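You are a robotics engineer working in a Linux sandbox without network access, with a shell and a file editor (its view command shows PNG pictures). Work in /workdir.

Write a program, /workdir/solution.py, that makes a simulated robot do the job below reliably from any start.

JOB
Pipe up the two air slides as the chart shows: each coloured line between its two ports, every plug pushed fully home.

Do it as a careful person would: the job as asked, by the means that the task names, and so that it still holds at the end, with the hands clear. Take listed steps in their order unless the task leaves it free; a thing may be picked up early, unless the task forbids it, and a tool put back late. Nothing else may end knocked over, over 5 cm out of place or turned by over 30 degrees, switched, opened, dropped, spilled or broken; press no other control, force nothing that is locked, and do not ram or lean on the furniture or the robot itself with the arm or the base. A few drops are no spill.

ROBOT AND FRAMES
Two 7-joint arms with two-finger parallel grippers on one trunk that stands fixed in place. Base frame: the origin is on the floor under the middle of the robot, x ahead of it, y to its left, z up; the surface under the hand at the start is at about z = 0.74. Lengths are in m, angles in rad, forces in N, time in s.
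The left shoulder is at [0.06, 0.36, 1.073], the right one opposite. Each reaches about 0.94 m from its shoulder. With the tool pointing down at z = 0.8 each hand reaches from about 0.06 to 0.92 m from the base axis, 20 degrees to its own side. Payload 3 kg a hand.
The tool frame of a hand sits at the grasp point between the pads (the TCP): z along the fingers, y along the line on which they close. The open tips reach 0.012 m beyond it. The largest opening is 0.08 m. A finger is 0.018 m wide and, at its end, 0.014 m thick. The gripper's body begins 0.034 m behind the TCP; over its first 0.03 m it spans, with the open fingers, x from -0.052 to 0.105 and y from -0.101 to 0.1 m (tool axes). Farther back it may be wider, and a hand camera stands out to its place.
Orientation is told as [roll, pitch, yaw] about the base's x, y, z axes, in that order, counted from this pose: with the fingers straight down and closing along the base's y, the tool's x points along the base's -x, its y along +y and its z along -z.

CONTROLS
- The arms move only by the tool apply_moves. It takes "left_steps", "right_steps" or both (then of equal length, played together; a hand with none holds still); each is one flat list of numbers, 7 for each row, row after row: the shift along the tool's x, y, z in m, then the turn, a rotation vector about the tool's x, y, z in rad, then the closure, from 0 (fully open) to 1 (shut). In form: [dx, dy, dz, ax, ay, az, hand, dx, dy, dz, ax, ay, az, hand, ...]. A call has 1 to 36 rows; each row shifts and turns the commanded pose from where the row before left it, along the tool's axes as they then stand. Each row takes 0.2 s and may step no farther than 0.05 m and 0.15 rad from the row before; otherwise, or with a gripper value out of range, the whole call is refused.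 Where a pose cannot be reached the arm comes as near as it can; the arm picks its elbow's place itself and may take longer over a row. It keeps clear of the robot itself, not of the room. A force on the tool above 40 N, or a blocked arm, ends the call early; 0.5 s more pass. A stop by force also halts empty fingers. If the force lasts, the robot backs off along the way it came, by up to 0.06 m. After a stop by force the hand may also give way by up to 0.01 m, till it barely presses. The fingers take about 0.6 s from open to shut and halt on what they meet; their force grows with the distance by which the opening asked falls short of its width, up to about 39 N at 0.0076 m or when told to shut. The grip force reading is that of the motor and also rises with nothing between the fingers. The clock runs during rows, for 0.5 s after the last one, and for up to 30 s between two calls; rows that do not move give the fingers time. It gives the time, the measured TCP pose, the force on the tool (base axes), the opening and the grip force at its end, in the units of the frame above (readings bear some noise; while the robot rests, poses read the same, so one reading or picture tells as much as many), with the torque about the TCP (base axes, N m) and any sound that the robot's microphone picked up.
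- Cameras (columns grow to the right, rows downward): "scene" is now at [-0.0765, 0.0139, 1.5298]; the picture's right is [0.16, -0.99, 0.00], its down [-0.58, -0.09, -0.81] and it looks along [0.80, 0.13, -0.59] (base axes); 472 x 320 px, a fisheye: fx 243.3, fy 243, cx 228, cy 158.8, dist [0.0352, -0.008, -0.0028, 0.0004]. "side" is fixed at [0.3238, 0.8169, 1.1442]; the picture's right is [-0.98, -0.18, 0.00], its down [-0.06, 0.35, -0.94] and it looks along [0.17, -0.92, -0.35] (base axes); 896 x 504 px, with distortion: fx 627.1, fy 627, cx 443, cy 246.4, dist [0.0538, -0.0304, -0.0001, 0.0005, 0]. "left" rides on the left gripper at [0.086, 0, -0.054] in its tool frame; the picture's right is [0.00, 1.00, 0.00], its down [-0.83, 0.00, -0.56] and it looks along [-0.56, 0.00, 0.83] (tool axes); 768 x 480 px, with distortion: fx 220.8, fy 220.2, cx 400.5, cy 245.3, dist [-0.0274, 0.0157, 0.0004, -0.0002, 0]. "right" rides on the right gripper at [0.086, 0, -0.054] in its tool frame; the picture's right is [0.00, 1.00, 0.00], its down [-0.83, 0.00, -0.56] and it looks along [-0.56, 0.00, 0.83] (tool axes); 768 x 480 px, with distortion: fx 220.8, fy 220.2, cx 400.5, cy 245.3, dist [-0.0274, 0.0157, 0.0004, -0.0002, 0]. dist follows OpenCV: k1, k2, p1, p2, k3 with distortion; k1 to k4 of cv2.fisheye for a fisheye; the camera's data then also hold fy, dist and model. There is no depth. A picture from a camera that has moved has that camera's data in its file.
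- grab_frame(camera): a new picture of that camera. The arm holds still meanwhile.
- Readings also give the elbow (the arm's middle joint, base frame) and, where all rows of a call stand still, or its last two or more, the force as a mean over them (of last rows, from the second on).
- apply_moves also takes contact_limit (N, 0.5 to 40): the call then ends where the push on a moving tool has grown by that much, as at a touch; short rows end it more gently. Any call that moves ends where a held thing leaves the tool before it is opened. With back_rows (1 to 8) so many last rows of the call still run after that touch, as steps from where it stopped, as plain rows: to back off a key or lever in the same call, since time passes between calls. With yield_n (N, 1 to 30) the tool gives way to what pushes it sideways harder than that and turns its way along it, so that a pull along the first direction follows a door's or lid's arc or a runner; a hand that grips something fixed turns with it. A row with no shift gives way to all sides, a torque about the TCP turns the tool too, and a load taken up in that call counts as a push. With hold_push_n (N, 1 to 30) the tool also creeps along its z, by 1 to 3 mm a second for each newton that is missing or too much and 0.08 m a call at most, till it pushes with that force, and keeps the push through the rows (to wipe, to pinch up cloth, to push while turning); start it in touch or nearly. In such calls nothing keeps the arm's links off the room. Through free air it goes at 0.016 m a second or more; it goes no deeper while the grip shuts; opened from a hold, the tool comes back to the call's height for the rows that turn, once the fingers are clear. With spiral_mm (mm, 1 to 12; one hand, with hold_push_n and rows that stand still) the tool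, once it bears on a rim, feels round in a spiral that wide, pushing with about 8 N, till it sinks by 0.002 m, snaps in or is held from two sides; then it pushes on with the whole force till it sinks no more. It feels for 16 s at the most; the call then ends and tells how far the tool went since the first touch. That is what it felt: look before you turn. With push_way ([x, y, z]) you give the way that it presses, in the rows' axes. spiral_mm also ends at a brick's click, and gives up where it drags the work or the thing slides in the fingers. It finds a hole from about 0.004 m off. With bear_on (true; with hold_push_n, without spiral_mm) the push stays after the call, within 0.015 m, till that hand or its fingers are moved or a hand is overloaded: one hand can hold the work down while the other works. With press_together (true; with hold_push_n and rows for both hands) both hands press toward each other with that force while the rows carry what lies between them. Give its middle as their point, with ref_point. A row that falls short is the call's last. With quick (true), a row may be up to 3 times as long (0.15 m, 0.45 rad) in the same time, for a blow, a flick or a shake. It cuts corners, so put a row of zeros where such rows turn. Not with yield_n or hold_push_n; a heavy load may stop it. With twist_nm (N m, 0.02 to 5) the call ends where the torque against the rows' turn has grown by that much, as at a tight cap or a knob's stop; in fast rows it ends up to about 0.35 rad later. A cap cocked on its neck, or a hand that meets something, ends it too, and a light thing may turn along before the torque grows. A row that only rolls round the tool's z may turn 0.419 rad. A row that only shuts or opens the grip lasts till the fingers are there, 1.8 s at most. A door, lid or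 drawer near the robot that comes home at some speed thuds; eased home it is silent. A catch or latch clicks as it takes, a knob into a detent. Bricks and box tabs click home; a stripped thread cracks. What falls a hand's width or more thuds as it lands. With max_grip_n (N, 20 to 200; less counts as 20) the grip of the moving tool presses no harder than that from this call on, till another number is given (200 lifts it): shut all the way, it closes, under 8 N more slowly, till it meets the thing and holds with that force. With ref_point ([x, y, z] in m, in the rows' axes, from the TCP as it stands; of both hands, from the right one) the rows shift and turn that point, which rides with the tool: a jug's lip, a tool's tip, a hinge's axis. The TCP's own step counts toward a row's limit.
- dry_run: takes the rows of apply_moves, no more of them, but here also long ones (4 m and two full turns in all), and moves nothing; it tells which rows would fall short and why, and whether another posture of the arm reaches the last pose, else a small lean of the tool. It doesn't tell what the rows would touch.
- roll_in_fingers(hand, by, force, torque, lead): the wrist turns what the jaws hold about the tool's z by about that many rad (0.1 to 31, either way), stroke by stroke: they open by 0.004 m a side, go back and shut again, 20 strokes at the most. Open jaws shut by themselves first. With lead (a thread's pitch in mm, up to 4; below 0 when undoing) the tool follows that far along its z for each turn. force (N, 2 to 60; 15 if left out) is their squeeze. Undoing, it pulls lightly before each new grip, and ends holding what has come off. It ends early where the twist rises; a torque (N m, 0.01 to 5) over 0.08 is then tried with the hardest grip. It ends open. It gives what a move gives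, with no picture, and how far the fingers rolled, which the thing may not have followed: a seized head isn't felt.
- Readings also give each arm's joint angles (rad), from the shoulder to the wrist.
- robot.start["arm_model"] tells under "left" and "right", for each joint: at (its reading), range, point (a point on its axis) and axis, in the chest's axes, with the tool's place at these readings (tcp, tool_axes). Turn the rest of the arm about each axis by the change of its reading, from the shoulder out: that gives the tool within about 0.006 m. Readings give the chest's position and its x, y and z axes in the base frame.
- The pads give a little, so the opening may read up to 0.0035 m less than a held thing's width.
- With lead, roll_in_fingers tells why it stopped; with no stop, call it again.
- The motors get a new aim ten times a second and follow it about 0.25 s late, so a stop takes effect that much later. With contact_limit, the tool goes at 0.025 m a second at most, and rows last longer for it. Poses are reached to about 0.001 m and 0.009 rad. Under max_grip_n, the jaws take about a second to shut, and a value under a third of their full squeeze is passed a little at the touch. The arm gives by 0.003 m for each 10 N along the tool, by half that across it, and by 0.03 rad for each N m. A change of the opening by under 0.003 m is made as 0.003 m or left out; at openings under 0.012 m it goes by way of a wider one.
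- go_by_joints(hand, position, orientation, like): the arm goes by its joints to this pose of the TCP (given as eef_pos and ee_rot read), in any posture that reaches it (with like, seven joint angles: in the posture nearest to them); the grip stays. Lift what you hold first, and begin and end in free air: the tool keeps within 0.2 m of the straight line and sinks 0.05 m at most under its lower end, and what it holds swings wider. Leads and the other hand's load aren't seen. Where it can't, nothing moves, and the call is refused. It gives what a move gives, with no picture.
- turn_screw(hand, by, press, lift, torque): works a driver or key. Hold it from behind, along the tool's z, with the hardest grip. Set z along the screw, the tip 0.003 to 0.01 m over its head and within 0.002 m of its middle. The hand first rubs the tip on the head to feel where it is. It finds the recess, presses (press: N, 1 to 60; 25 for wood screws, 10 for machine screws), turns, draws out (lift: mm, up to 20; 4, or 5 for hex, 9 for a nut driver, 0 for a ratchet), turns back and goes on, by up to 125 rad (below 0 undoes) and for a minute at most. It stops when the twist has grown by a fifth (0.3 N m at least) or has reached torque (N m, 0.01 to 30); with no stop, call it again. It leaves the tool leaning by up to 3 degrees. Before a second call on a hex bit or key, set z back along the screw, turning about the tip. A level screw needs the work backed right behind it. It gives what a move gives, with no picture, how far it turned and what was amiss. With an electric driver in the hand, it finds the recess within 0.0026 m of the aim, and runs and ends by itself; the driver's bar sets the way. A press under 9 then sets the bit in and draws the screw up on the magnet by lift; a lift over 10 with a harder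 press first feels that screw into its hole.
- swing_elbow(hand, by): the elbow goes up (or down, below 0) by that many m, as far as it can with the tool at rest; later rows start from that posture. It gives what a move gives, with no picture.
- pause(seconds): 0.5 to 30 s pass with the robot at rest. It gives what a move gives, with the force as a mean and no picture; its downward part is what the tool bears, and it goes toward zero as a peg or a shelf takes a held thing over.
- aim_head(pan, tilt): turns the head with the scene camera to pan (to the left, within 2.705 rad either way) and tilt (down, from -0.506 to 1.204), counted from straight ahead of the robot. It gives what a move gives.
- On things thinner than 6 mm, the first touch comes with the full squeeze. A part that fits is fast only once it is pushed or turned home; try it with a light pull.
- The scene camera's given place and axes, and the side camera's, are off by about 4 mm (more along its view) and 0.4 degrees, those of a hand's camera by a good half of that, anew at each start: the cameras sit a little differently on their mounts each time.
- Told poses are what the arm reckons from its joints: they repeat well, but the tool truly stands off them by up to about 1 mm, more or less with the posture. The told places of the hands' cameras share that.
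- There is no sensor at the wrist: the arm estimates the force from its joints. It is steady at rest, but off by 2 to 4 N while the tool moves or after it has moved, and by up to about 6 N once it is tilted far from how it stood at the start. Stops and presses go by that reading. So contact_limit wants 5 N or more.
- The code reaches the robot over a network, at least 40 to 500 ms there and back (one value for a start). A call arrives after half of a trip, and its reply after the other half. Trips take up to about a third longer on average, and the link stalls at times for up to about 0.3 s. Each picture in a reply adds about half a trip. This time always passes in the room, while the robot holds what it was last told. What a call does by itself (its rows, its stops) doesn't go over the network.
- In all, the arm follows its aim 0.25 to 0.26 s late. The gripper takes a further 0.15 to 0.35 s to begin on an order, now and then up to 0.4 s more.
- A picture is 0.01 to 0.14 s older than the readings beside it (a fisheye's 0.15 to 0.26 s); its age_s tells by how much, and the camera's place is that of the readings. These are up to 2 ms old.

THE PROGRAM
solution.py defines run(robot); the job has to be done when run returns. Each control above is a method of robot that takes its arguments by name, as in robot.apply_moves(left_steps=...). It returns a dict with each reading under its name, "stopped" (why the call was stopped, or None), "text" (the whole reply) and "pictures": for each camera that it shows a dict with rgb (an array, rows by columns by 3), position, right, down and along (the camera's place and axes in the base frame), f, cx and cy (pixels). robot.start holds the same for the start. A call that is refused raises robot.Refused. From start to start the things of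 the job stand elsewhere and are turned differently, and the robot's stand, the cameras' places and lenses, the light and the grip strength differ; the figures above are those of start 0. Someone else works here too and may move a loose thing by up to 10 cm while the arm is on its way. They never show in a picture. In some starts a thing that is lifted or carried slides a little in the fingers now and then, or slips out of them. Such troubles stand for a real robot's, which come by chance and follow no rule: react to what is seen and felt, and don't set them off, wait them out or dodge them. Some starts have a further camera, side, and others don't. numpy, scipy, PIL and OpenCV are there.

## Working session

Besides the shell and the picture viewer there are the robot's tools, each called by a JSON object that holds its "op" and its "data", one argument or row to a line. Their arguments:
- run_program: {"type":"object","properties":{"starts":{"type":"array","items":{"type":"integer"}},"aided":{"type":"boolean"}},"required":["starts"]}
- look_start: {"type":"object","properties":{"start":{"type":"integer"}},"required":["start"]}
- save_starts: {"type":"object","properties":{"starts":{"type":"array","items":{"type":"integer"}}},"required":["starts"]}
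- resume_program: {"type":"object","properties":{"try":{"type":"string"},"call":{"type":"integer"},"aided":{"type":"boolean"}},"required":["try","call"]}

Start 0 reads:
time: 0.0
left_eef_pos: [0.6128, 0.1738, 1.0854]
left_ee_rot: [0.0, 0.0, 0.0]
left_ft_force: [0.0, 0.0, 0.0]
left_wrist_torque: [0.0, 0.0, 0.0]
left_gripper_width: 0.0801
left_grip_force: 0.1
left_joint angles: [0.213, 0.096, 0.115, 1.911, -0.012, 1.134, 0.333]
left_elbow: [0.1668, 0.3269, 1.38]
right_eef_pos: [0.5951, -0.2439, 1.087]
right_ee_rot: [0.0, 0.002, 0.0]
right_ft_force: [0.0, 0.0, 0.0]
right_wrist_torque: [0.0, 0.0, 0.0]
right_gripper_width: 0.0801
right_grip_force: 0.1
right_joint angles: [0.129, -0.012, 0.084, 2.04, 0.0, 1.114, 0.213]
right_elbow: [0.137, -0.3429, 1.3898]
chest position: [0.0001, -0.0001, 1.0731]
chest axes: [[1.0, 0.0004, 0.0], [-0.0004, 1.0, 0.0], [0.0, 0.0, 1.0]]
head pan, tilt: [0.159, 0.627]
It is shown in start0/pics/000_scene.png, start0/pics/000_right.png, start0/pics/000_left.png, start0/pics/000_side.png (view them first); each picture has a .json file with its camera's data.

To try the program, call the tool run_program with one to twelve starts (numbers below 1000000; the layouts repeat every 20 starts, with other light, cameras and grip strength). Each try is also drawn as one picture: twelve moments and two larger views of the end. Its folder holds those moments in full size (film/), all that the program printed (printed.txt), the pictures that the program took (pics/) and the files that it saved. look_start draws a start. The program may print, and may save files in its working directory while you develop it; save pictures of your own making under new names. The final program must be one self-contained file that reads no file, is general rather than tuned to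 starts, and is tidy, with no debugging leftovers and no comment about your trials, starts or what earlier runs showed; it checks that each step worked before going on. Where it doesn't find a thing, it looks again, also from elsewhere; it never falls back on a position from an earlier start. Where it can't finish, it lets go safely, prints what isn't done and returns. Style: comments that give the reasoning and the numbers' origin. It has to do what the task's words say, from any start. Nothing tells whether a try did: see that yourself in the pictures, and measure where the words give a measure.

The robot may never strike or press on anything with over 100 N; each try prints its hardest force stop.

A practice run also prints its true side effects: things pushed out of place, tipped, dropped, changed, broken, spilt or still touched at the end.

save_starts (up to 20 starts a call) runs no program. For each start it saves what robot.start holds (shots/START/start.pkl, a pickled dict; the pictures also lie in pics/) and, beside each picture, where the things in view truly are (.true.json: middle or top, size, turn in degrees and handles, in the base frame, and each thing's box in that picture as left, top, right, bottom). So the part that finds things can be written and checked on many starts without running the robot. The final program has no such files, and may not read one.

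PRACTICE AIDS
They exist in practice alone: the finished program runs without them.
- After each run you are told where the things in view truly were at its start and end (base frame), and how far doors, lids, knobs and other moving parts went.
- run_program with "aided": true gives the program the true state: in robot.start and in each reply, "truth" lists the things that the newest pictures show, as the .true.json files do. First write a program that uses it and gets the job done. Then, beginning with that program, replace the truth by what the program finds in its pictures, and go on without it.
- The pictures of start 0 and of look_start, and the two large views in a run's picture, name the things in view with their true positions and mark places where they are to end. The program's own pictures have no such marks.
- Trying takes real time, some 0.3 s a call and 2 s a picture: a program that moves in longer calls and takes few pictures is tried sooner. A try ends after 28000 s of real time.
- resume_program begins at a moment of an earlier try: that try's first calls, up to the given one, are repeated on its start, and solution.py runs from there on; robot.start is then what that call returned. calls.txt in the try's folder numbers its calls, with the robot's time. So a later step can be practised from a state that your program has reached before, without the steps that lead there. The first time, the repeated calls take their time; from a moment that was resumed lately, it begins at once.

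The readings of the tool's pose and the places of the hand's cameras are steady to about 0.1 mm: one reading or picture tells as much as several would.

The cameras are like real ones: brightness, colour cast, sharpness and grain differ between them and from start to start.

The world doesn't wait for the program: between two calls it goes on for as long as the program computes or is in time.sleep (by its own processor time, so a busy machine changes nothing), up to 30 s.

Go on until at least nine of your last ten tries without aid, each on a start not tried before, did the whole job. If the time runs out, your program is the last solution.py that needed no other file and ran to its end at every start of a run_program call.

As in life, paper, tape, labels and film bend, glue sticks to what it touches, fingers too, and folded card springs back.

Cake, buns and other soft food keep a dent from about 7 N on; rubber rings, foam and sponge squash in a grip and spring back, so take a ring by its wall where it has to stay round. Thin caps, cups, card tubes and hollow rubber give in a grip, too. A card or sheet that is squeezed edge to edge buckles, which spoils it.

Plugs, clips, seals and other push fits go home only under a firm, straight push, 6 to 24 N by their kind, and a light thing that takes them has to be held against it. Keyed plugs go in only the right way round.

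```bash
cd /workdir; ls -laR . | head -50; cat start0/pics/*.json; nproc; free -g; python3 -c "import cv2, scipy, numpy; print(cv2.__version__, scipy.__version__, numpy.__version__)"
```

```text
.:
total 16
drwxr-xr-x  4 agent agent 4096 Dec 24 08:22 .
drwxr-xr-x 22 root  root  4096 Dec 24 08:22 ..
drwxr-xr-x  2 agent agent 4096 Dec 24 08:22 pics
drwxr-xr-x  3 agent agent 4096 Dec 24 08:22 start0

./pics:
total 8
drwxr-xr-x 2 agent agent 4096 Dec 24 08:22 .
drwxr-xr-x 4 agent agent 4096 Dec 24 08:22 ..

./start0:
total 12
drwxr-xr-x 3 agent agent 4096 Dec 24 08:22 .
drwxr-xr-x 4 agent agent 4096 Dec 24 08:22 ..
drwxr-xr-x 2 agent agent 4096 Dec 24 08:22 pics

./start0/pics:
total 2004
drwxr-xr-x 2 agent agent   4096 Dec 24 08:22 .
drwxr-xr-x 3 agent agent   4096 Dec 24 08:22 ..
-rw-r--r-- 1 agent agent    276 Jan  1  1970 000_left.json
-rw-r--r-- 1 agent agent 563094 Jan  1  1970 000_left.png
-rw-r--r-- 1 agent agent    277 Jan  1  1970 000_right.json
-rw-r--r-- 1 agent agent 552805 Jan  1  1970 000_right.png
-rw-r--r-- 1 agent agent    275 Jan  1  1970 000_scene.json
-rw-r--r-- 1 agent agent 209209 Jan  1  1970 000_scene.png
-rw-r--r-- 1 agent agent    278 Jan  1  1970 000_side.json
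-rw-r--r-- 1 agent agent 695659 Jan  1  1970 000_side.png
{"position": [0.5267, 0.1732, 1.1396], "right": [0.0013, 1.0, -0.0008], "down": [0.8267, -0.0007, 0.5626], "along": [0.5626, -0.0014, -0.8267], "f": 220.8, "cx": 400.5, "cy": 245.3, "fy": 220.2, "dist": [-0.0274, 0.0157, 0.0004, -0.0002, 0], "model": "radial", "age_s": 0.031}{"position": [0.5096, -0.2443, 1.1425], "right": [-0.0003, 1.0, -0.0022], "down": [0.8277, 0.0014, 0.5612], "along": [0.5612, -0.0018, -0.8277], "f": 220.8, "cx": 400.5, "cy": 245.3, "fy": 220.2, "dist": [-0.0274, 0.0157, 0.0004, -0.0002, 0], "model": "radial", "age_s": 0.021}{"position": [-0.0765, 0.0139, 1.5298], "right": [0.1577, -0.9875, 0.0], "down": [-0.5784, -0.0924, -0.8105], "along": [0.8004, 0.1278, -0.5857], "f": 243.3, "cx": 228.0, "cy": 158.8, "fy": 243.0, "dist": [0.0352, -0.008, -0.0028, 0.0004], "model": "fisheye", "age_s": 0.199}{"position": [0.3238, 0.8169, 1.1442], "right": [-0.9841, -0.1777, 0.0], "down": [-0.0624, 0.3457, -0.9363], "along": [0.1664, -0.9214, -0.3513], "f": 627.1, "cx": 443.0, "cy": 246.4, "fy": 627.0, "dist": [0.0538, -0.0304, -0.0001, 0.0005, 0], "model": "radial", "age_s": 0.018}2
               total        used        free      shared  buff/cache   available
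Mem:               3           0           3           0           0           3
Swap:              0           0           0
4.12.0 1.16.1 2.3.5
```

View /workdir/start0/pics/000_scene.png

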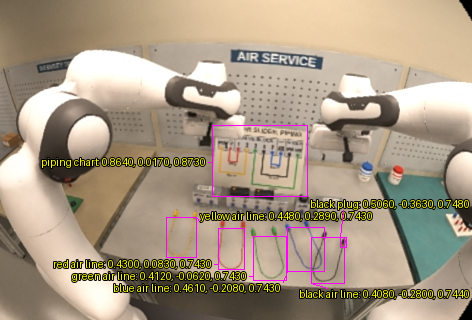

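View /workdir/start0/pics/000_right.png

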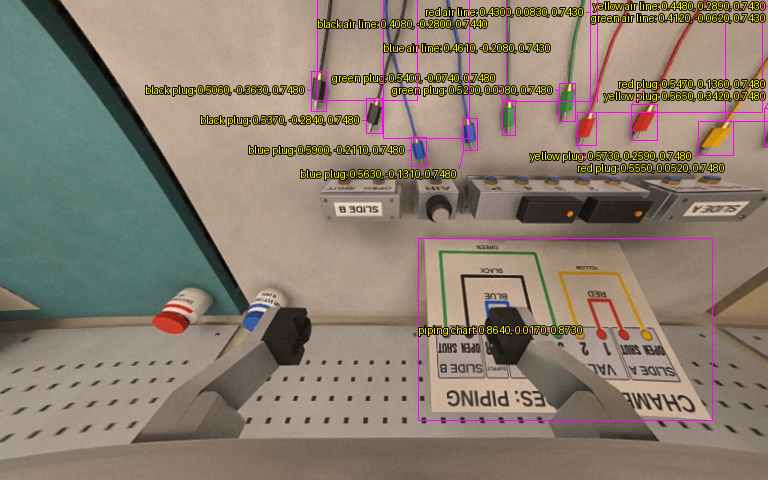

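View /workdir/start0/pics/000_left.png

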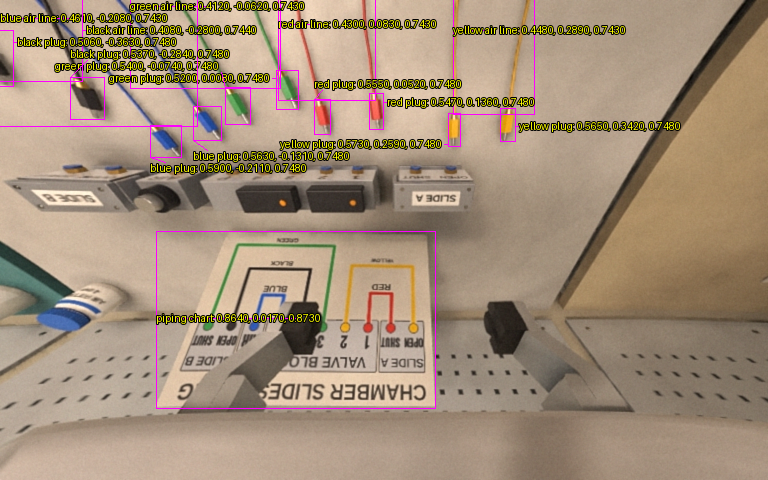

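View /workdir/start0/pics/000_side.png

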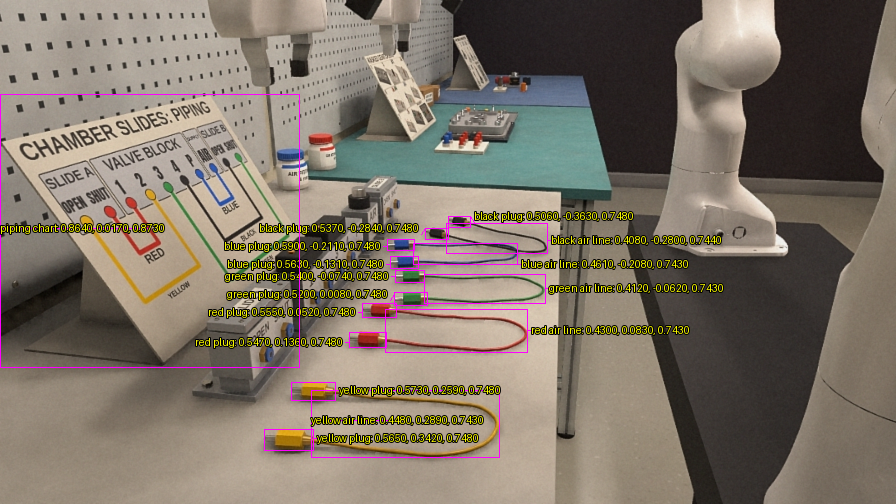

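{"op": "save_starts", "data": {
  "starts": [0,1,2,3,4,5,6,7,8,9,10,11,12,13,14,15,16,17,18,19]
}}

```text
shots/0: start.pkl, pics/000_scene.true.json, pics/000_right.true.json, pics/000_left.true.json, pics/000_side.true.json
shots/1: start.pkl, pics/000_scene.true.json, pics/000_right.true.json, pics/000_left.true.json, pics/000_side.true.json
shots/2: start.pkl, pics/000_scene.true.json, pics/000_right.true.json, pics/000_left.true.json, pics/000_side.true.json
shots/3: start.pkl, pics/000_scene.true.json, pics/000_right.true.json, pics/000_left.true.json, pics/000_side.true.json
shots/4: start.pkl, pics/000_scene.true.json, pics/000_right.true.json, pics/000_left.true.json, pics/000_side.true.json
shots/5: start.pkl, pics/000_scene.true.json, pics/000_right.true.json, pics/000_left.true.json, pics/000_side.true.json
shots/6: start.pkl, pics/000_scene.true.json, pics/000_right.true.json, pics/000_left.true.json, pics/000_side.true.json
shots/7: start.pkl, pics/000_scene.true.json, pics/000_right.true.json, pics/000_left.true.json, pics/000_side.true.json
shots/8: start.pkl, pics/000_scene.true.json, pics/000_right.true.json, pics/000_left.true.json, pics/000_side.true.json
shots/9: start.pkl, pics/000_scene.true.json, pics/000_right.true.json, pics/000_left.true.json, pics/000_side.true.json
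shots/10: start.pkl, pics/000_scene.true.json, pics/000_right.true.json, pics/000_left.true.json, pics/000_side.true.json
shots/11: start.pkl, pics/000_scene.true.json, pics/000_right.true.json, pics/000_left.true.json, pics/000_side.true.json
shots/12: start.pkl, pics/000_scene.true.json, pics/000_right.true.json, pics/000_left.true.json, pics/000_side.true.json
shots/13: start.pkl, pics/000_scene.true.json, pics/000_right.true.json, pics/000_left.true.json, pics/000_side.true.json
shots/14: start.pkl, pics/000_scene.true.json, pics/000_right.true.json, pics/000_left.true.json, pics/000_side.true.json
shots/15: start.pkl, pics/000_scene.true.json, pics/000_right.true.json, pics/000_left.true.json, pics/000_side.true.json
shots/16: start.pkl, pics/000_scene.true.json, pics/000_right.true.json, pics/000_left.true.json, pics/000_side.true.json
shots/17: start.pkl, pics/000_scene.true.json, pics/000_right.true.json, pics/000_left.true.json, pics/000_side.true.json
shots/18: start.pkl, pics/000_scene.true.json, pics/000_right.true.json, pics/000_left.true.json, pics/000_side.true.json
shots/19: start.pkl, pics/000_scene.true.json, pics/000_right.true.json, pics/000_left.true.json, pics/000_side.true.json
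```

```bash
cd /workdir; ls shots/0/pics; cat shots/0/pics/000_left.true.json; echo; python3 -c "
import pickle
d=pickle.load(open('shots/0/start.pkl','rb'))
for k,v in d.items():
    if k=='pictures':
        for c,p in v.items(): print(c,{a:(b if a!='rgb' else b.shape) for a,b in p.items()})
    else: print(k,repr(v))
"
```

```text
000_left.json
000_left.png
000_left.true.json
000_right.json
000_right.png
000_right.true.json
000_scene.json
000_scene.png
000_scene.true.json
000_side.json
000_side.png
000_side.true.json
{"time_s": 0.0, "things": [{"name": "yellow air line", "centre": [0.448, 0.289, 0.743], "corners": [[0.377, 0.309, 0.742], [0.379, 0.253, 0.742], [0.55, 0.257, 0.748], [0.542, 0.34, 0.748]], "top_z": 0.748, "box": [453, -57, 534, 114]}, {"name": "yellow plug", "centre": [0.565, 0.342, 0.748], "size": [0.018, 0.016, 0.047], "yaw": -85.0, "tilt": 90, "foot_top_z": [0.74, 0.756], "box": [500, 108, 515, 141]}, {"name": "yellow plug", "centre": [0.573, 0.259, 0.748], "size": [0.018, 0.016, 0.047], "yaw": -85.0, "tilt": 90, "foot_top_z": [0.74, 0.756], "box": [448, 113, 460, 146]}, {"name": "red air line", "centre": [0.43, 0.083, 0.743], "corners": [[0.359, 0.104, 0.742], [0.361, 0.048, 0.742], [0.532, 0.05, 0.748], [0.525, 0.134, 0.748]], "top_z": 0.748, "box": [278, -57, 375, 100]}, {"name": "red plug", "centre": [0.547, 0.136, 0.748], "size": [0.018, 0.016, 0.047], "yaw": -85.0, "tilt": 90, "foot_top_z": [0.74, 0.756], "box": [369, 93, 383, 129]}, {"name": "red plug", "centre": [0.555, 0.052, 0.748], "size": [0.018, 0.016, 0.047], "yaw": -85.0, "tilt": 90, "foot_top_z": [0.74, 0.756], "box": [314, 99, 330, 134]}, {"name": "green air line", "centre": [0.412, -0.062, 0.743], "corners": [[0.333, -0.055, 0.742], [0.355, -0.108, 0.742], [0.518, -0.079, 0.748],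 [0.498, 0.002, 0.748]], "top_z": 0.748, "box": [130, -73, 280, 88]}, {"name": "green plug", "centre": [0.52, 0.008, 0.748], "size": [0.018, 0.016, 0.047], "yaw": -76.0, "tilt": 90, "foot_top_z": [0.74, 0.756], "box": [276, 70, 298, 109]}, {"name": "green plug", "centre": [0.54, -0.074, 0.748], "size": [0.018, 0.016, 0.047], "yaw": -76.0, "tilt": 90, "foot_top_z": [0.74, 0.756], "box": [225, 87, 250, 124]}, {"name": "blue air line", "centre": [0.461, -0.208, 0.743], "corners": [[0.383, -0.203, 0.742], [0.399, -0.255, 0.742], [0.568, -0.217, 0.748], [0.542, -0.138, 0.748]], "top_z": 0.748, "box": [-53, -117, 197, 126]}, {"name": "blue plug", "centre": [0.563, -0.131, 0.748], "size": [0.018, 0.016, 0.047], "yaw": -72.0, "tilt": 90, "foot_top_z": [0.74, 0.756], "box": [193, 106, 221, 140]}, {"name": "blue plug", "centre": [0.59, -0.211, 0.748], "size": [0.018, 0.016, 0.047], "yaw": -73.0, "tilt": 90, "foot_top_z": [0.74, 0.756], "box": [150, 125, 181, 157]}, {"name": "black air line", "centre": [0.408, -0.28, 0.744], "corners": [[0.336, -0.285, 0.742], [0.485, -0.355, 0.748], [0.516, -0.276, 0.748], [0.348, -0.229, 0.744]], "top_z": 0.748, "box": [-192, -160, 82, 81]}, {"name": "black plug", "centre": [0.537, -0.284, 0.748], "size": [0.018, 0.016, 0.047], "yaw": -110.0, "tilt": 90, "foot_top_z": [0.74, 0.756], "box": [70, 77, 104, 119]}, {"name": "black plug", "centre": [0.506, -0.363, 0.748], "size": [0.018, 0.016, 0.047], "yaw": -110.0, "tilt": 90, "foot_top_z": [0.74, 0.756], "box": [-50, 30, 13, 86]}, {"name": "piping chart", "centre": [0.864, 0.017, 0.873], "size": [0.42, 0.193, 0.265], "yaw": -91.0, "tilt": 0, "foot_top_z": [0.74, 1.005], "box": [156, 231, 435, 408]}]}
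stopped None
text 'time: 0.0\nleft_eef_pos: [0.6128, 0.1738, 1.0854]\nleft_ee_rot: [0.0, 0.0, 0.0]\nleft_ft_force: [0.0, 0.0, 0.0]\nleft_wrist_torque: [0.0, 0.0, 0.0]\nleft_gripper_width: 0.0801\nleft_grip_force: 0.1\nleft_joint angles: [0.213, 0.096, 0.115, 1.911, -0.012, 1.134, 0.333]\nleft_elbow: [0.1668, 0.3269, 1.38]\nright_eef_pos: [0.5951, -0.2439, 1.087]\nright_ee_rot: [0.0, 0.002, 0.0]\nright_ft_force: [0.0, 0.0, 0.0]\nright_wrist_torque: [0.0, 0.0, 0.0]\nright_gripper_width: 0.0801\nright_grip_force: 0.1\nright_joint angles: [0.129, -0.012, 0.084, 2.04, 0.0, 1.114, 0.213]\nright_elbow: [0.137, -0.3429, 1.3898]\nchest position: [0.0001, -0.0001, 1.0731]\nchest axes: [[1.0, 0.0004, 0.0], [-0.0004, 1.0, 0.0], [0.0, 0.0, 1.0]]\nhead pan, tilt: [0.159, 0.627]'
time 0.0
left_eef_pos [0.6128, 0.1738, 1.0854]
left_ee_rot [0.0, 0.0, 0.0]
left_ft_force [0.0, 0.0, 0.0]
left_wrist_torque [0.0, 0.0, 0.0]
left_gripper_width 0.0801
left_grip_force 0.1
left_joint angles [0.213, 0.096, 0.115, 1.911, -0.012, 1.134, 0.333]
left_elbow [0.1668, 0.3269, 1.38]
right_eef_pos [0.5951, -0.2439, 1.087]
right_ee_rot [0.0, 0.002, 0.0]
right_ft_force [0.0, 0.0, 0.0]
right_wrist_torque [0.0, 0.0, 0.0]
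right_gripper_width 0.0801
right_grip_force 0.1
right_joint angles [0.129, -0.012, 0.084, 2.04, 0.0, 1.114, 0.213]
right_elbow [0.137, -0.3429, 1.3898]
chest position [0.0001, -0.0001, 1.0731]
chest axes [[1.0, 0.0004, 0.0], [-0.0004, 1.0, 0.0], [0.0, 0.0, 1.0]]
head pan, tilt [0.159, 0.627]
scene {'position': array([-0.0765,  0.0139,  1.5298]), 'right': array([ 0.1577, -0.9875,  0.    ]), 'down': array([-0.5784, -0.0924, -0.8105]), 'along': array([ 0.8004,  0.1278, -0.5857]), 'f': 243.3, 'cx': 228.0, 'cy': 158.8, 'fy': 243.0, 'dist': array([ 0.0352, -0.008 , -0.0028,  0.0004]), 'model': 'fisheye', 'age_s': 0.199, 'rgb': (320, 472, 3)}
right {'position': array([ 0.5096, -0.2443,  1.1425]), 'right': array([-3.0e-04,  1.0e+00, -2.2e-03]), 'down': array([0.8277, 0.0014, 0.5612]), 'along': array([ 0.5612, -0.0018, -0.8277]), 'f': 220.8, 'cx': 400.5, 'cy': 245.3, 'fy': 220.2, 'dist': array([-0.0274,  0.0157,  0.0004, -0.0002,  0.    ]), 'model': 'radial', 'age_s': 0.021, 'rgb': (480, 768, 3)}
left {'position': array([0.5267, 0.1732, 1.1396]), 'right': array([ 1.3e-03,  1.0e+00, -8.0e-04]), 'down': array([ 8.267e-01, -7.000e-04,  5.626e-01]), 'along': array([ 0.5626, -0.0014, -0.8267]), 'f': 220.8, 'cx': 400.5, 'cy': 245.3, 'fy': 220.2, 'dist': array([-0.0274,  0.0157,  0.0004, -0.0002,  0.    ]), 'model': 'radial', 'age_s': 0.031, 'rgb': (480, 768, 3)}
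side {'position': array([0.3238, 0.8169, 1.1442]), 'right': array([-0.9841, -0.1777,  0.    ]), 'down': array([-0.0624,  0.3457, -0.9363]), 'along': array([ 0.1664, -0.9214, -0.3513]), 'f': 627.1, 'cx': 443.0, 'cy': 246.4, 'fy': 627.0, 'dist': array([ 0.0538, -0.0304, -0.0001,  0.0005,  0.    ]), 'model': 'radial', 'age_s': 0.018, 'rgb': (504, 896, 3)}
arm_model {'left': {'at': [0.21345, 0.09687, 0.11606, 1.91026, -0.01309, 1.13481, 0.33318], 'range': [[-2.86234, 2.86234], [-1.72788, 1.72788], [-2.86234, 2.86234], [0.10472, 3.03687], [-2.86234, 2.86234], [-0.57596, 3.12414], [-3.64774, 2.07694]], 'point': [[0.06, 0.36, 0.0], [0.06, 0.36, 0.0], [0.0899, 0.3535, 0.3145], [0.1675, 0.3269, 0.3066], [0.5296, 0.2023, 0.2193], [0.5296, 0.2023, 0.2193], [0.6128, 0.1734, 0.1124]], 'axis': [[0.0, 0.0, -1.0], [0.2119, 0.9773, 0.0], [-0.0945, 0.0205, -0.9953], [0.323, 0.9463, -0.0112], [-0.8564, 0.2974, 0.422], [0.3283, 0.9446, 0.0007], [-0.0006, -0.0005, 1.0]], 'slides': [False, False, False, False, False, False, False], 'tcp': [0.6129, 0.1735, 0.0124], 'tool_axes': [[-1.0, 0.0012, -0.0006], [0.0012, 1.0, 0.0005], [0.0006, 0.0005, -1.0]]}, 'right': {'at': [0.1295, -0.01152, 0.08378, 2.04064, 0.00052, 1.11387, 0.21293], 'range': [[-2.86234, 2.86234], [-1.72788, 1.72788], [-2.86234, 2.86234], [0.10472, 3.03687], [-2.86234, 2.86234], [-0.57596, 3.12414], [-3.64774, 2.07694]], 'point': [[0.06, -0.36, 0.0], [0.06, -0.36, 0.0], [0.0564, -0.3605, 0.316], [0.137, -0.343, 0.3169], [0.5093, -0.2625, 0.221], [0.5093, -0.2625, 0.221], [0.5952, -0.244, 0.1139]], 'axis': [[0.0, 0.0, 1.0], [-0.1292, 0.9916, 0.0], [-0.0114, -0.0015, 0.9999], [-0.2117, 0.9773, -0.001], [0.8765, 0.1894, -0.4425], [-0.2115, 0.9774, -0.0005], [-0.0013, -0.0008, -1.0]], 'slides': [False, False, False, False, False, False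, False], 'tcp': [0.595, -0.244, 0.0139], 'tool_axes': [[-1.0, -0.0002, 0.0013], [-0.0002, 1.0, -0.0008], [-0.0013, -0.0008, -1.0]]}}
```

```bash
cd /workdir; mkdir -p dev; python3 -c "
import pickle,cv2,numpy as np
ims=[]
for s in range(20):
    d=pickle.load(open(f'shots/{s}/start.pkl','rb'))
    im=d['pictures']['scene']['rgb'][90:320,110:400].copy()
    im=cv2.resize(im,None,fx=1.4,fy=1.4,interpolation=cv2.INTER_CUBIC)
    cv2.putText(im,str(s),(5,20),0,0.7,(255,0,0),2)
    ims.append(im)
M=np.vstack([np.hstack(ims[i*4:i*4+4]) for i in range(5)])
cv2.imwrite('dev/scenes.png',M[...,::-1])
"
```

```text
(no output)
```

View /workdir/dev/scenes.png

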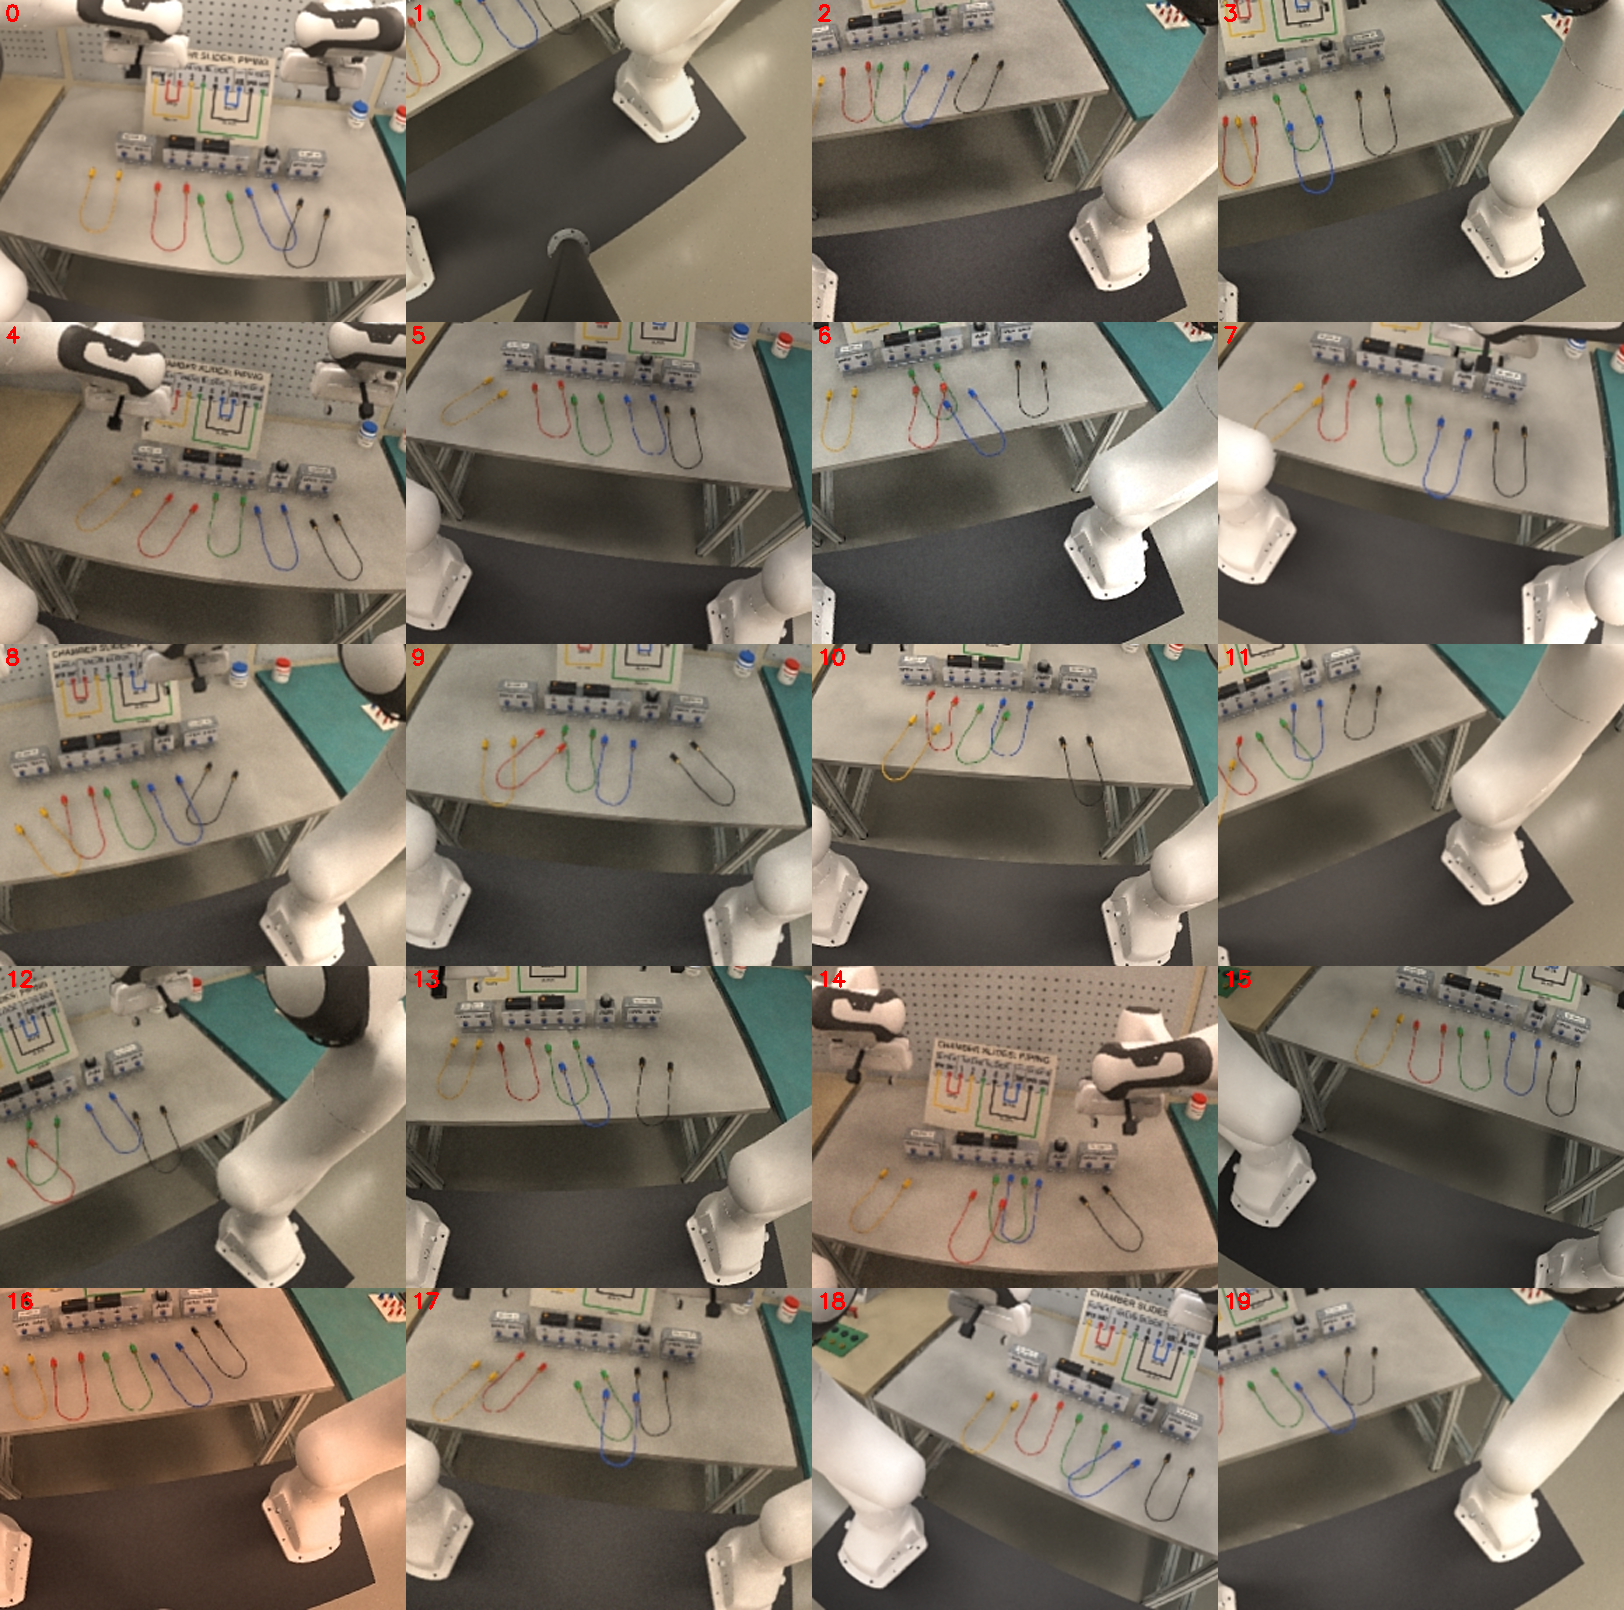

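```bash
cd /workdir; python3 -c "
import pickle,cv2,numpy as np
for part in range(2):
  ims=[]
  for s in range(part*10,part*10+10):
    d=pickle.load(open(f'shots/{s}/start.pkl','rb'))
    print(s,d['left_eef_pos'],d['left_ee_rot'],d['right_eef_pos'],d['right_ee_rot'],d['chest position'],d['pictures']['left']['f'],d['pictures']['left']['rgb'].shape, list(d['pictures']))
    for c in ['left','right']:
      im=d['pictures'][c]['rgb'][::-1,::-1].copy()
      im=cv2.resize(im,None,fx=0.62,fy=0.62,interpolation=cv2.INTER_AREA)
      cv2.putText(im,str(s),(5,20),0,0.7,(255,0,0),2)
      ims.append(im)
  M=np.vstack([np.hstack(ims[i*4:i*4+4]) for i in range(5)])
  cv2.imwrite(f'dev/wr{part}.png',M[...,::-1])
"
python3 -c "
import json
for s in range(20):
    T={}
    for c in ['scene','left','right','side']:
        for t in json.load(open(f'/workdir/shots/{s}/pics/000_{c}.true.json'))['things']:
            T[(t['name'],tuple(t.get('centre',t.get('top',[]))))]=t
    print(s,len(T),[ (k[0][:3],*k[1],t.get('yaw'),t.get('tilt')) for k,t in T.items() if 'line' not in k[0]])
"
```

```text
0 [0.6128, 0.1738, 1.0854] [0.0, 0.0, 0.0] [0.5951, -0.2439, 1.087] [0.0, 0.002, 0.0] [0.0001, -0.0001, 1.0731] 220.8 (480, 768, 3) ['scene', 'right', 'left', 'side']
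1 [0.6312, 0.1754, 1.1185] [0.0, 0.0, 0.0] [0.5828, -0.32, 1.1134] [0.0, 0.0, 0.002] [0.0002, 0.0002, 1.0728] 220.8 (480, 768, 3) ['scene', 'right', 'left', 'side']
2 [0.5028, 0.3049, 1.095] [0.0, 0.0, 0.002] [0.5869, -0.1936, 1.0352] [0.0, 0.0, 0.002] [-0.0001, -0.0, 1.073] 220.8 (480, 768, 3) ['scene', 'right', 'left', 'side']
3 [0.4395, 0.3126, 1.0435] [0.0, -0.002, 0.002] [0.5647, -0.1379, 1.0362] [0.0, 0.0, 0.0] [0.0, -0.0002, 1.0731] 220.8 (480, 768, 3) ['scene', 'right', 'left', 'side']
4 [0.5542, 0.2361, 1.0444] [0.0, 0.0, 0.0] [0.5889, -0.273, 1.1234] [0.0, 0.0, 0.0] [0.0001, -0.0, 1.0729] 220.8 (480, 768, 3) ['scene', 'right', 'left', 'side']
5 [0.5483, 0.3403, 1.076] [0.0, 0.0, -0.002] [0.6441, -0.1501, 1.1244] [-0.007, 0.0, 0.002] [-0.0001, -0.0001, 1.073] 220.8 (480, 768, 3) ['scene', 'right', 'left', 'side']
6 [0.5993, 0.1585, 1.0523] [0.0, 0.0, 0.0] [0.5921, -0.3656, 1.0919] [0.0, -0.002, 0.002] [0.0, -0.0001, 1.0729] 220.8 (480, 768, 3) ['scene', 'right', 'left', 'side']
7 [0.4994, 0.4013, 1.1044] [0.0, -0.002, 0.0] [0.4086, -0.0388, 1.0526] [0.0, 0.0, 0.0] [-0.0, 0.0002, 1.073] 220.8 (480, 768, 3) ['scene', 'right', 'left', 'side']
8 [0.5476, 0.2608, 1.132] [0.0, 0.0, 0.002] [0.5618, -0.2242, 1.0437] [0.0, 0.0, 0.0] [0.0, 0.0, 1.073] 220.8 (480, 768, 3) ['scene', 'right', 'left', 'side']
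9 [0.5781, 0.2801, 1.1352] [0.0, 0.0, 0.0] [0.5695, -0.1733, 1.0855] [0.0, 0.002, -0.002] [-0.0001, -0.0002, 1.0729] 220.8 (480, 768, 3) ['scene', 'right', 'left', 'side']
10 [0.4996, 0.2633, 1.0754] [0.0, 0.0, 0.002] [0.659, -0.1792, 1.0725] [0.0, 0.0, 0.0] [-0.0001, -0.0002, 1.073] 220.8 (480, 768, 3) ['scene', 'right', 'left', 'side']
11 [0.5928, 0.2271, 1.0634] [0.0, 0.0, 0.0] [0.5634, -0.2926, 1.0353] [0.0, 0.0, 0.0] [-0.0001, 0.0002, 1.0731] 220.8 (480, 768, 3) ['scene', 'right', 'left', 'side']
12 [0.6152, 0.2026, 1.108] [0.0, 0.0, 0.0] [0.528, -0.367, 1.0631] [0.0, 0.0, 0.0] [-0.0001, -0.0001, 1.073] 220.8 (480, 768, 3) ['scene', 'right', 'left', 'side']
13 [0.5015, 0.2282, 1.0624] [0.0, 0.0, 0.0] [0.5737, -0.2403, 1.0566] [-0.002, 0.0, 0.002] [0.0001, -0.0003, 1.0729] 220.8 (480, 768, 3) ['scene', 'right', 'left', 'side']
14 [0.5645, 0.3489, 1.089] [0.0, 0.0, 0.0] [0.5356, -0.2268, 1.0303] [-0.002, -0.002, 0.002] [-0.0, 0.0001, 1.0729] 220.8 (480, 768, 3) ['scene', 'right', 'left', 'side']
15 [0.5863, 0.3048, 1.125] [0.0, 0.0, 0.0] [0.4872, -0.2036, 1.1228] [0.0, 0.0, 0.002] [-0.0, 0.0, 1.0729] 220.8 (480, 768, 3) ['scene', 'right', 'left', 'side']
16 [0.4707, 0.2301, 1.0705] [0.0, 0.0, 0.0] [0.5109, -0.2137, 1.1348] [0.0, 0.002, 0.002] [0.0002, 0.0, 1.073] 220.8 (480, 768, 3) ['scene', 'right', 'left', 'side']
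17 [0.4384, 0.2734, 1.0959] [0.002, 0.0, -0.002] [0.5261, -0.1819, 1.0409] [0.0, 0.0, 0.0] [0.0, -0.0001, 1.0729] 220.8 (480, 768, 3) ['scene', 'right', 'left', 'side']
18 [0.4899, 0.3539, 1.0292] [0.0, -0.002, 0.0] [0.6411, -0.1279, 1.101] [0.0, 0.0, 0.0] [0.0, -0.0001, 1.073] 220.8 (480, 768, 3) ['scene', 'right', 'left', 'side']
19 [0.4566, 0.2458, 1.1179] [0.0, 0.0, 0.0] [0.5211, -0.0954, 1.0948] [0.0, -0.002, 0.0] [-0.0001, 0.0001, 1.073] 220.8 (480, 768, 3) ['scene', 'right', 'left', 'side']
0 16 [('yel', 0.565, 0.342, 0.748, -85.0, 90), ('yel', 0.573, 0.259, 0.748, -85.0, 90), ('red', 0.547, 0.136, 0.748, -85.0, 90), ('red', 0.555, 0.052, 0.748, -85.0, 90), ('gre', 0.52, 0.008, 0.748, -76.0, 90), ('gre', 0.54, -0.074, 0.748, -76.0, 90), ('blu', 0.563, -0.131, 0.748, -72.0, 90), ('blu', 0.59, -0.211, 0.748, -73.0, 90), ('bla', 0.537, -0.284, 0.748, -110.0, 90), ('bla', 0.506, -0.363, 0.748, -110.0, 90), ('pip', 0.864, 0.017, 0.873, -91.0, 0)]
1 16 [('yel', 0.548, 0.191, 0.748, -91.0, 90), ('yel', 0.545, 0.107, 0.748, -91.0, 90), ('red', 0.542, 0.153, 0.748, -84.0, 90), ('red', 0.551, 0.069, 0.748, -84.0, 90), ('gre', 0.54, 0.01, 0.748, -90.0, 90), ('gre', 0.54, -0.074, 0.748, -90.0, 90), ('blu', 0.502, -0.131, 0.748, -89.0, 90), ('blu', 0.503, -0.215, 0.748, -89.0, 90), ('bla', 0.479, -0.261, 0.748, -94.0, 90), ('bla', 0.474, -0.345, 0.748, -94.0, 90), ('pip', 0.85, 0.091, 0.873, -96.0, 0)]
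2 15 [('yel', 0.667, 0.41, 0.748, -97.0, 90), ('yel', 0.657, 0.327, 0.748, -97.0, 90), ('red', 0.682, 0.255, 0.748, -86.0, 90), ('red', 0.687, 0.172, 0.748, -86.0, 90), ('gre', 0.672, 0.132, 0.748, -98.0, 90), ('gre', 0.66, 0.049, 0.748, -98.0, 90), ('blu', 0.637, -0.008, 0.748, -118.0, 90), ('blu', 0.597, -0.082, 0.748, -118.0, 90), ('bla', 0.651, -0.167, 0.748, -122.0, 90), ('bla', 0.607, -0.239, 0.748, -122.0, 90)]
3 16 [('yel', 0.5, 0.298, 0.748, -81.0, 90), ('yel', 0.521, 0.216, 0.748, -81.0, 90), ('red', 0.535, 0.256, 0.748, -95.0, 90), ('red', 0.511, 0.17, 0.748, -87.0, 90), ('gre', 0.57, 0.094, 0.748, -79.0, 90), ('gre', 0.585, 0.012, 0.748, -79.0, 90), ('blu', 0.456, 0.068, 0.748, -90.0, 90), ('blu', 0.457, -0.016, 0.748, -90.0, 90), ('bla', 0.513, -0.143, 0.748, -100.0, 90), ('bla', 0.499, -0.225, 0.748, -100.0, 90), ('pip', 0.875, 0.031, 0.873, -98.0, 0)]
4 15 [('yel', 0.636, 0.32, 0.748, -116.0, 90), ('yel', 0.599, 0.245, 0.748, -116.0, 90), ('red', 0.597, 0.143, 0.748, -109.0, 90), ('red', 0.57, 0.064, 0.748, -109.0, 90), ('gre', 0.627, 0.005, 0.748, -92.0, 90), ('gre', 0.625, -0.079, 0.748, -92.0, 90), ('blu', 0.593, -0.122, 0.748, -78.0, 90), ('blu', 0.611, -0.204, 0.748, -78.0, 90), ('bla', 0.563, -0.292, 0.748, -70.0, 90), ('bla', 0.591, -0.372, 0.748, -70.0, 90)]
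5 16 [('yel', 0.667, 0.411, 0.748, -128.0, 90), ('yel', 0.615, 0.345, 0.748, -128.0, 90), ('red', 0.657, 0.253, 0.748, -71.0, 90), ('red', 0.685, 0.174, 0.748, -71.0, 90), ('gre', 0.623, 0.121, 0.748, -74.0, 90), ('gre', 0.646, 0.04, 0.748, -74.0, 90), ('blu', 0.651, -0.04, 0.748, -76.0, 90), ('blu', 0.672, -0.122, 0.748, -76.0, 90), ('bla', 0.63, -0.165, 0.748, -85.0, 90), ('bla', 0.638, -0.249, 0.748, -85.0, 90), ('pip', 0.943, -0.046, 0.873, -84.0, 0)]
6 16 [('yel', 0.656, 0.271, 0.748, -97.0, 90), ('yel', 0.646, 0.187, 0.748, -97.0, 90), ('red', 0.605, -0.002, 0.748, -96.0, 90), ('red', 0.596, -0.085, 0.748, -96.0, 90), ('gre', 0.678, 0.003, 0.748, -83.0, 90), ('gre', 0.689, -0.08, 0.748, -83.0, 90), ('blu', 0.526, -0.084, 0.748, -73.0, 90), ('blu', 0.551, -0.164, 0.748, -73.0, 90), ('bla', 0.64, -0.333, 0.748, -106.0, 90), ('bla', 0.617, -0.414, 0.748, -106.0, 90), ('pip', 0.949, 0.003, 0.873, -84.0, 0)]
7 15 [('yel', 0.466, 0.429, 0.748, -114.0, 90), ('yel', 0.432, 0.353, 0.748, -114.0, 90), ('red', 0.518, 0.362, 0.748, -89.0, 90), ('red', 0.52, 0.278, 0.748, -89.0, 90), ('gre', 0.48, 0.186, 0.748, -70.0, 90), ('gre', 0.507, 0.106, 0.748, -76.0, 90), ('blu', 0.452, 0.002, 0.748, -90.0, 90), ('blu', 0.438, -0.077, 0.748, -99.0, 90), ('bla', 0.484, -0.151, 0.748, -86.0, 90), ('bla', 0.489, -0.235, 0.748, -86.0, 90)]
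8 16 [('yel', 0.452, 0.269, 0.748, -56.0, 90), ('yel', 0.497, 0.198, 0.748, -59.0, 90), ('red', 0.528, 0.136, 0.748, -82.0, 90), ('red', 0.541, 0.055, 0.748, -86.0, 90), ('gre', 0.526, 0.01, 0.748, -82.0, 90), ('gre', 0.538, -0.073, 0.748, -82.0, 90), ('blu', 0.512, -0.116, 0.748, -82.0, 90), ('blu', 0.52, -0.202, 0.748, -86.0, 90), ('bla', 0.549, -0.304, 0.748, -129.0, 90), ('bla', 0.496, -0.37, 0.748, -129.0, 90), ('pip', 0.881, -0.078, 0.873, -93.0, 0)]
9 16 [('yel', 0.485, 0.34, 0.748, -77.0, 90), ('yel', 0.504, 0.258, 0.748, -77.0, 90), ('red', 0.547, 0.185, 0.748, -123.0, 90), ('red', 0.501, 0.115, 0.748, -124.0, 90), ('gre', 0.568, 0.114, 0.748, -93.0, 90), ('gre', 0.563, 0.03, 0.748, -93.0, 90), ('blu', 0.541, -0.006, 0.748, -94.0, 90), ('blu', 0.535, -0.09, 0.748, -94.0, 90), ('bla', 0.5, -0.207, 0.748, -52.0, 90), ('bla', 0.553, -0.273, 0.748, -52.0, 90), ('pip', 0.876, -0.034, 0.873, -88.0, 0)]
10 15 [('yel', 0.57, 0.254, 0.748, -110.0, 90), ('yel', 0.542, 0.175, 0.748, -110.0, 90), ('red', 0.683, 0.218, 0.748, -105.0, 90), ('red', 0.662, 0.136, 0.748, -105.0, 90), ('gre', 0.636, 0.055, 0.748, -106.0, 90), ('gre', 0.613, -0.026, 0.748, -106.0, 90), ('blu', 0.668, -0.014, 0.748, -104.0, 90), ('blu', 0.665, -0.1, 0.748, -100.0, 90), ('bla', 0.527, -0.193, 0.748, -82.0, 90), ('bla', 0.539, -0.277, 0.748, -82.0, 90)]
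11 15 [('yel', 0.58, 0.202, 0.748, -115.0, 90), ('yel', 0.545, 0.125, 0.748, -115.0, 89), ('red', 0.65, 0.167, 0.748, -111.0, 90), ('red', 0.62, 0.089, 0.748, -111.0, 90), ('gre', 0.609, 0.028, 0.748, -78.0, 90), ('gre', 0.625, -0.054, 0.748, -78.0, 89), ('blu', 0.676, -0.103, 0.748, -106.0, 90), ('blu', 0.652, -0.183, 0.748, -106.0, 90), ('bla', 0.671, -0.305, 0.748, -122.0, 90), ('bla', 0.626, -0.376, 0.748, -122.0, 90)]
12 15 [('yel', 0.617, 0.248, 0.748, -85.0, 90), ('yel', 0.624, 0.164, 0.748, -85.0, 90), ('red', 0.521, 0.093, 0.748, -71.0, 90), ('red', 0.559, 0.019, 0.749, -63.0, 92), ('gre', 0.629, 0.01, 0.748, -109.0, 90), ('gre', 0.602, -0.073, 0.748, -107.0, 90), ('blu', 0.608, -0.178, 0.748, -87.0, 90), ('blu', 0.612, -0.262, 0.748, -87.0, 90), ('bla', 0.509, -0.291, 0.748, -103.0, 90), ('bla', 0.49, -0.373, 0.748, -103.0, 90)]
13 15 [('yel', 0.636, 0.342, 0.748, -98.0, 90), ('yel', 0.624, 0.259, 0.748, -98.0, 90), ('red', 0.605, 0.188, 0.748, -77.0, 90), ('red', 0.624, 0.106, 0.748, -77.0, 90), ('gre', 0.597, 0.043, 0.748, -81.0, 90), ('gre', 0.61, -0.04, 0.748, -81.0, 90), ('blu', 0.522, 0.002, 0.748, -76.0, 90), ('blu', 0.543, -0.079, 0.748, -76.0, 90), ('bla', 0.534, -0.232, 0.748, -104.0, 90), ('bla', 0.514, -0.313, 0.748, -104.0, 90)]
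14 15 [('yel', 0.552, 0.38, 0.748, -107.0, 90), ('yel', 0.527, 0.299, 0.748, -107.0, 90), ('red', 0.516, 0.103, 0.748, -104.0, 90), ('red', 0.495, 0.019, 0.748, -100.0, 89), ('gre', 0.579, 0.045, 0.748, -96.0, 90), ('gre', 0.582, -0.039, 0.748, -89.0, 90), ('blu', 0.588, 0.003, 0.748, -96.0, 90), ('blu', 0.577, -0.081, 0.748, -97.0, 90), ('bla', 0.524, -0.208, 0.748, -60.0, 90), ('bla', 0.565, -0.281, 0.748, -60.0, 90)]
15 15 [('yel', 0.607, 0.352, 0.748, -86.0, 90), ('yel', 0.613, 0.269, 0.748, -86.0, 90), ('red', 0.605, 0.213, 0.748, -78.0, 90), ('red', 0.623, 0.131, 0.748, -78.0, 90), ('gre', 0.632, 0.08, 0.748, -75.0, 90), ('gre', 0.653, -0.002, 0.748, -75.0, 90), ('blu', 0.68, -0.081, 0.748, -89.0, 90), ('blu', 0.681, -0.165, 0.748, -89.0, 90), ('bla', 0.656, -0.222, 0.748, -92.0, 90), ('bla', 0.653, -0.306, 0.748, -92.0, 90)]
16 15 [('yel', 0.564, 0.364, 0.748, -71.0, 90), ('yel', 0.591, 0.285, 0.748, -71.0, 90), ('red', 0.563, 0.211, 0.748, -85.0, 90), ('red', 0.571, 0.128, 0.748, -85.0, 90), ('gre', 0.562, 0.054, 0.748, -79.0, 90), ('gre', 0.578, -0.029, 0.748, -79.0, 90), ('blu', 0.534, -0.087, 0.748, -70.0, 90), ('blu', 0.563, -0.166, 0.748, -70.0, 90), ('bla', 0.62, -0.225, 0.748, -75.0, 90), ('bla', 0.641, -0.306, 0.748, -75.0, 90)]
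17 15 [('yel', 0.521, 0.4, 0.748, -119.0, 90), ('yel', 0.484, 0.333, 0.748, -116.0, 90), ('red', 0.575, 0.273, 0.748, -115.0, 90), ('red', 0.539, 0.197, 0.748, -115.0, 90), ('gre', 0.488, 0.086, 0.748, -64.0, 90), ('gre', 0.538, 0.016, 0.748, -61.0, 90), ('blu', 0.468, 0.005, 0.748, -89.0, 90), ('blu', 0.469, -0.079, 0.748, -88.0, 90), ('bla', 0.563, -0.08, 0.748, -90.0, 90), ('bla', 0.564, -0.164, 0.748, -90.0, 90)]
18 16 [('yel', 0.55, 0.371, 0.748, -89.0, 90), ('yel', 0.551, 0.287, 0.748, -89.0, 90), ('red', 0.614, 0.25, 0.748, -85.0, 90), ('red', 0.622, 0.166, 0.748, -85.0, 90), ('gre', 0.604, 0.096, 0.748, -88.0, 90), ('gre', 0.605, 0.013, 0.748, -87.0, 90), ('blu', 0.562, -0.037, 0.748, -117.0, 90), ('blu', 0.527, -0.105, 0.748, -121.0, 90), ('bla', 0.592, -0.195, 0.748, -101.0, 90), ('bla', 0.576, -0.278, 0.748, -101.0, 90), ('pip', 0.897, 0.004, 0.873, -84.0, 0)]
19 15 [('yel', 0.543, 0.365, 0.748, -83.0, 90), ('yel', 0.555, 0.282, 0.748, -83.0, 89), ('red', 0.689, 0.293, 0.748, -94.0, 90), ('red', 0.683, 0.209, 0.748, -94.0, 90), ('gre', 0.624, 0.115, 0.748, -72.0, 90), ('gre', 0.65, 0.035, 0.748, -72.0, 90), ('blu', 0.564, -0.022, 0.748, -75.0, 90), ('blu', 0.585, -0.103, 0.748, -75.0, 90), ('bla', 0.646, -0.203, 0.748, -113.0, 90), ('bla', 0.613, -0.281, 0.748, -113.0, 90)]
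```

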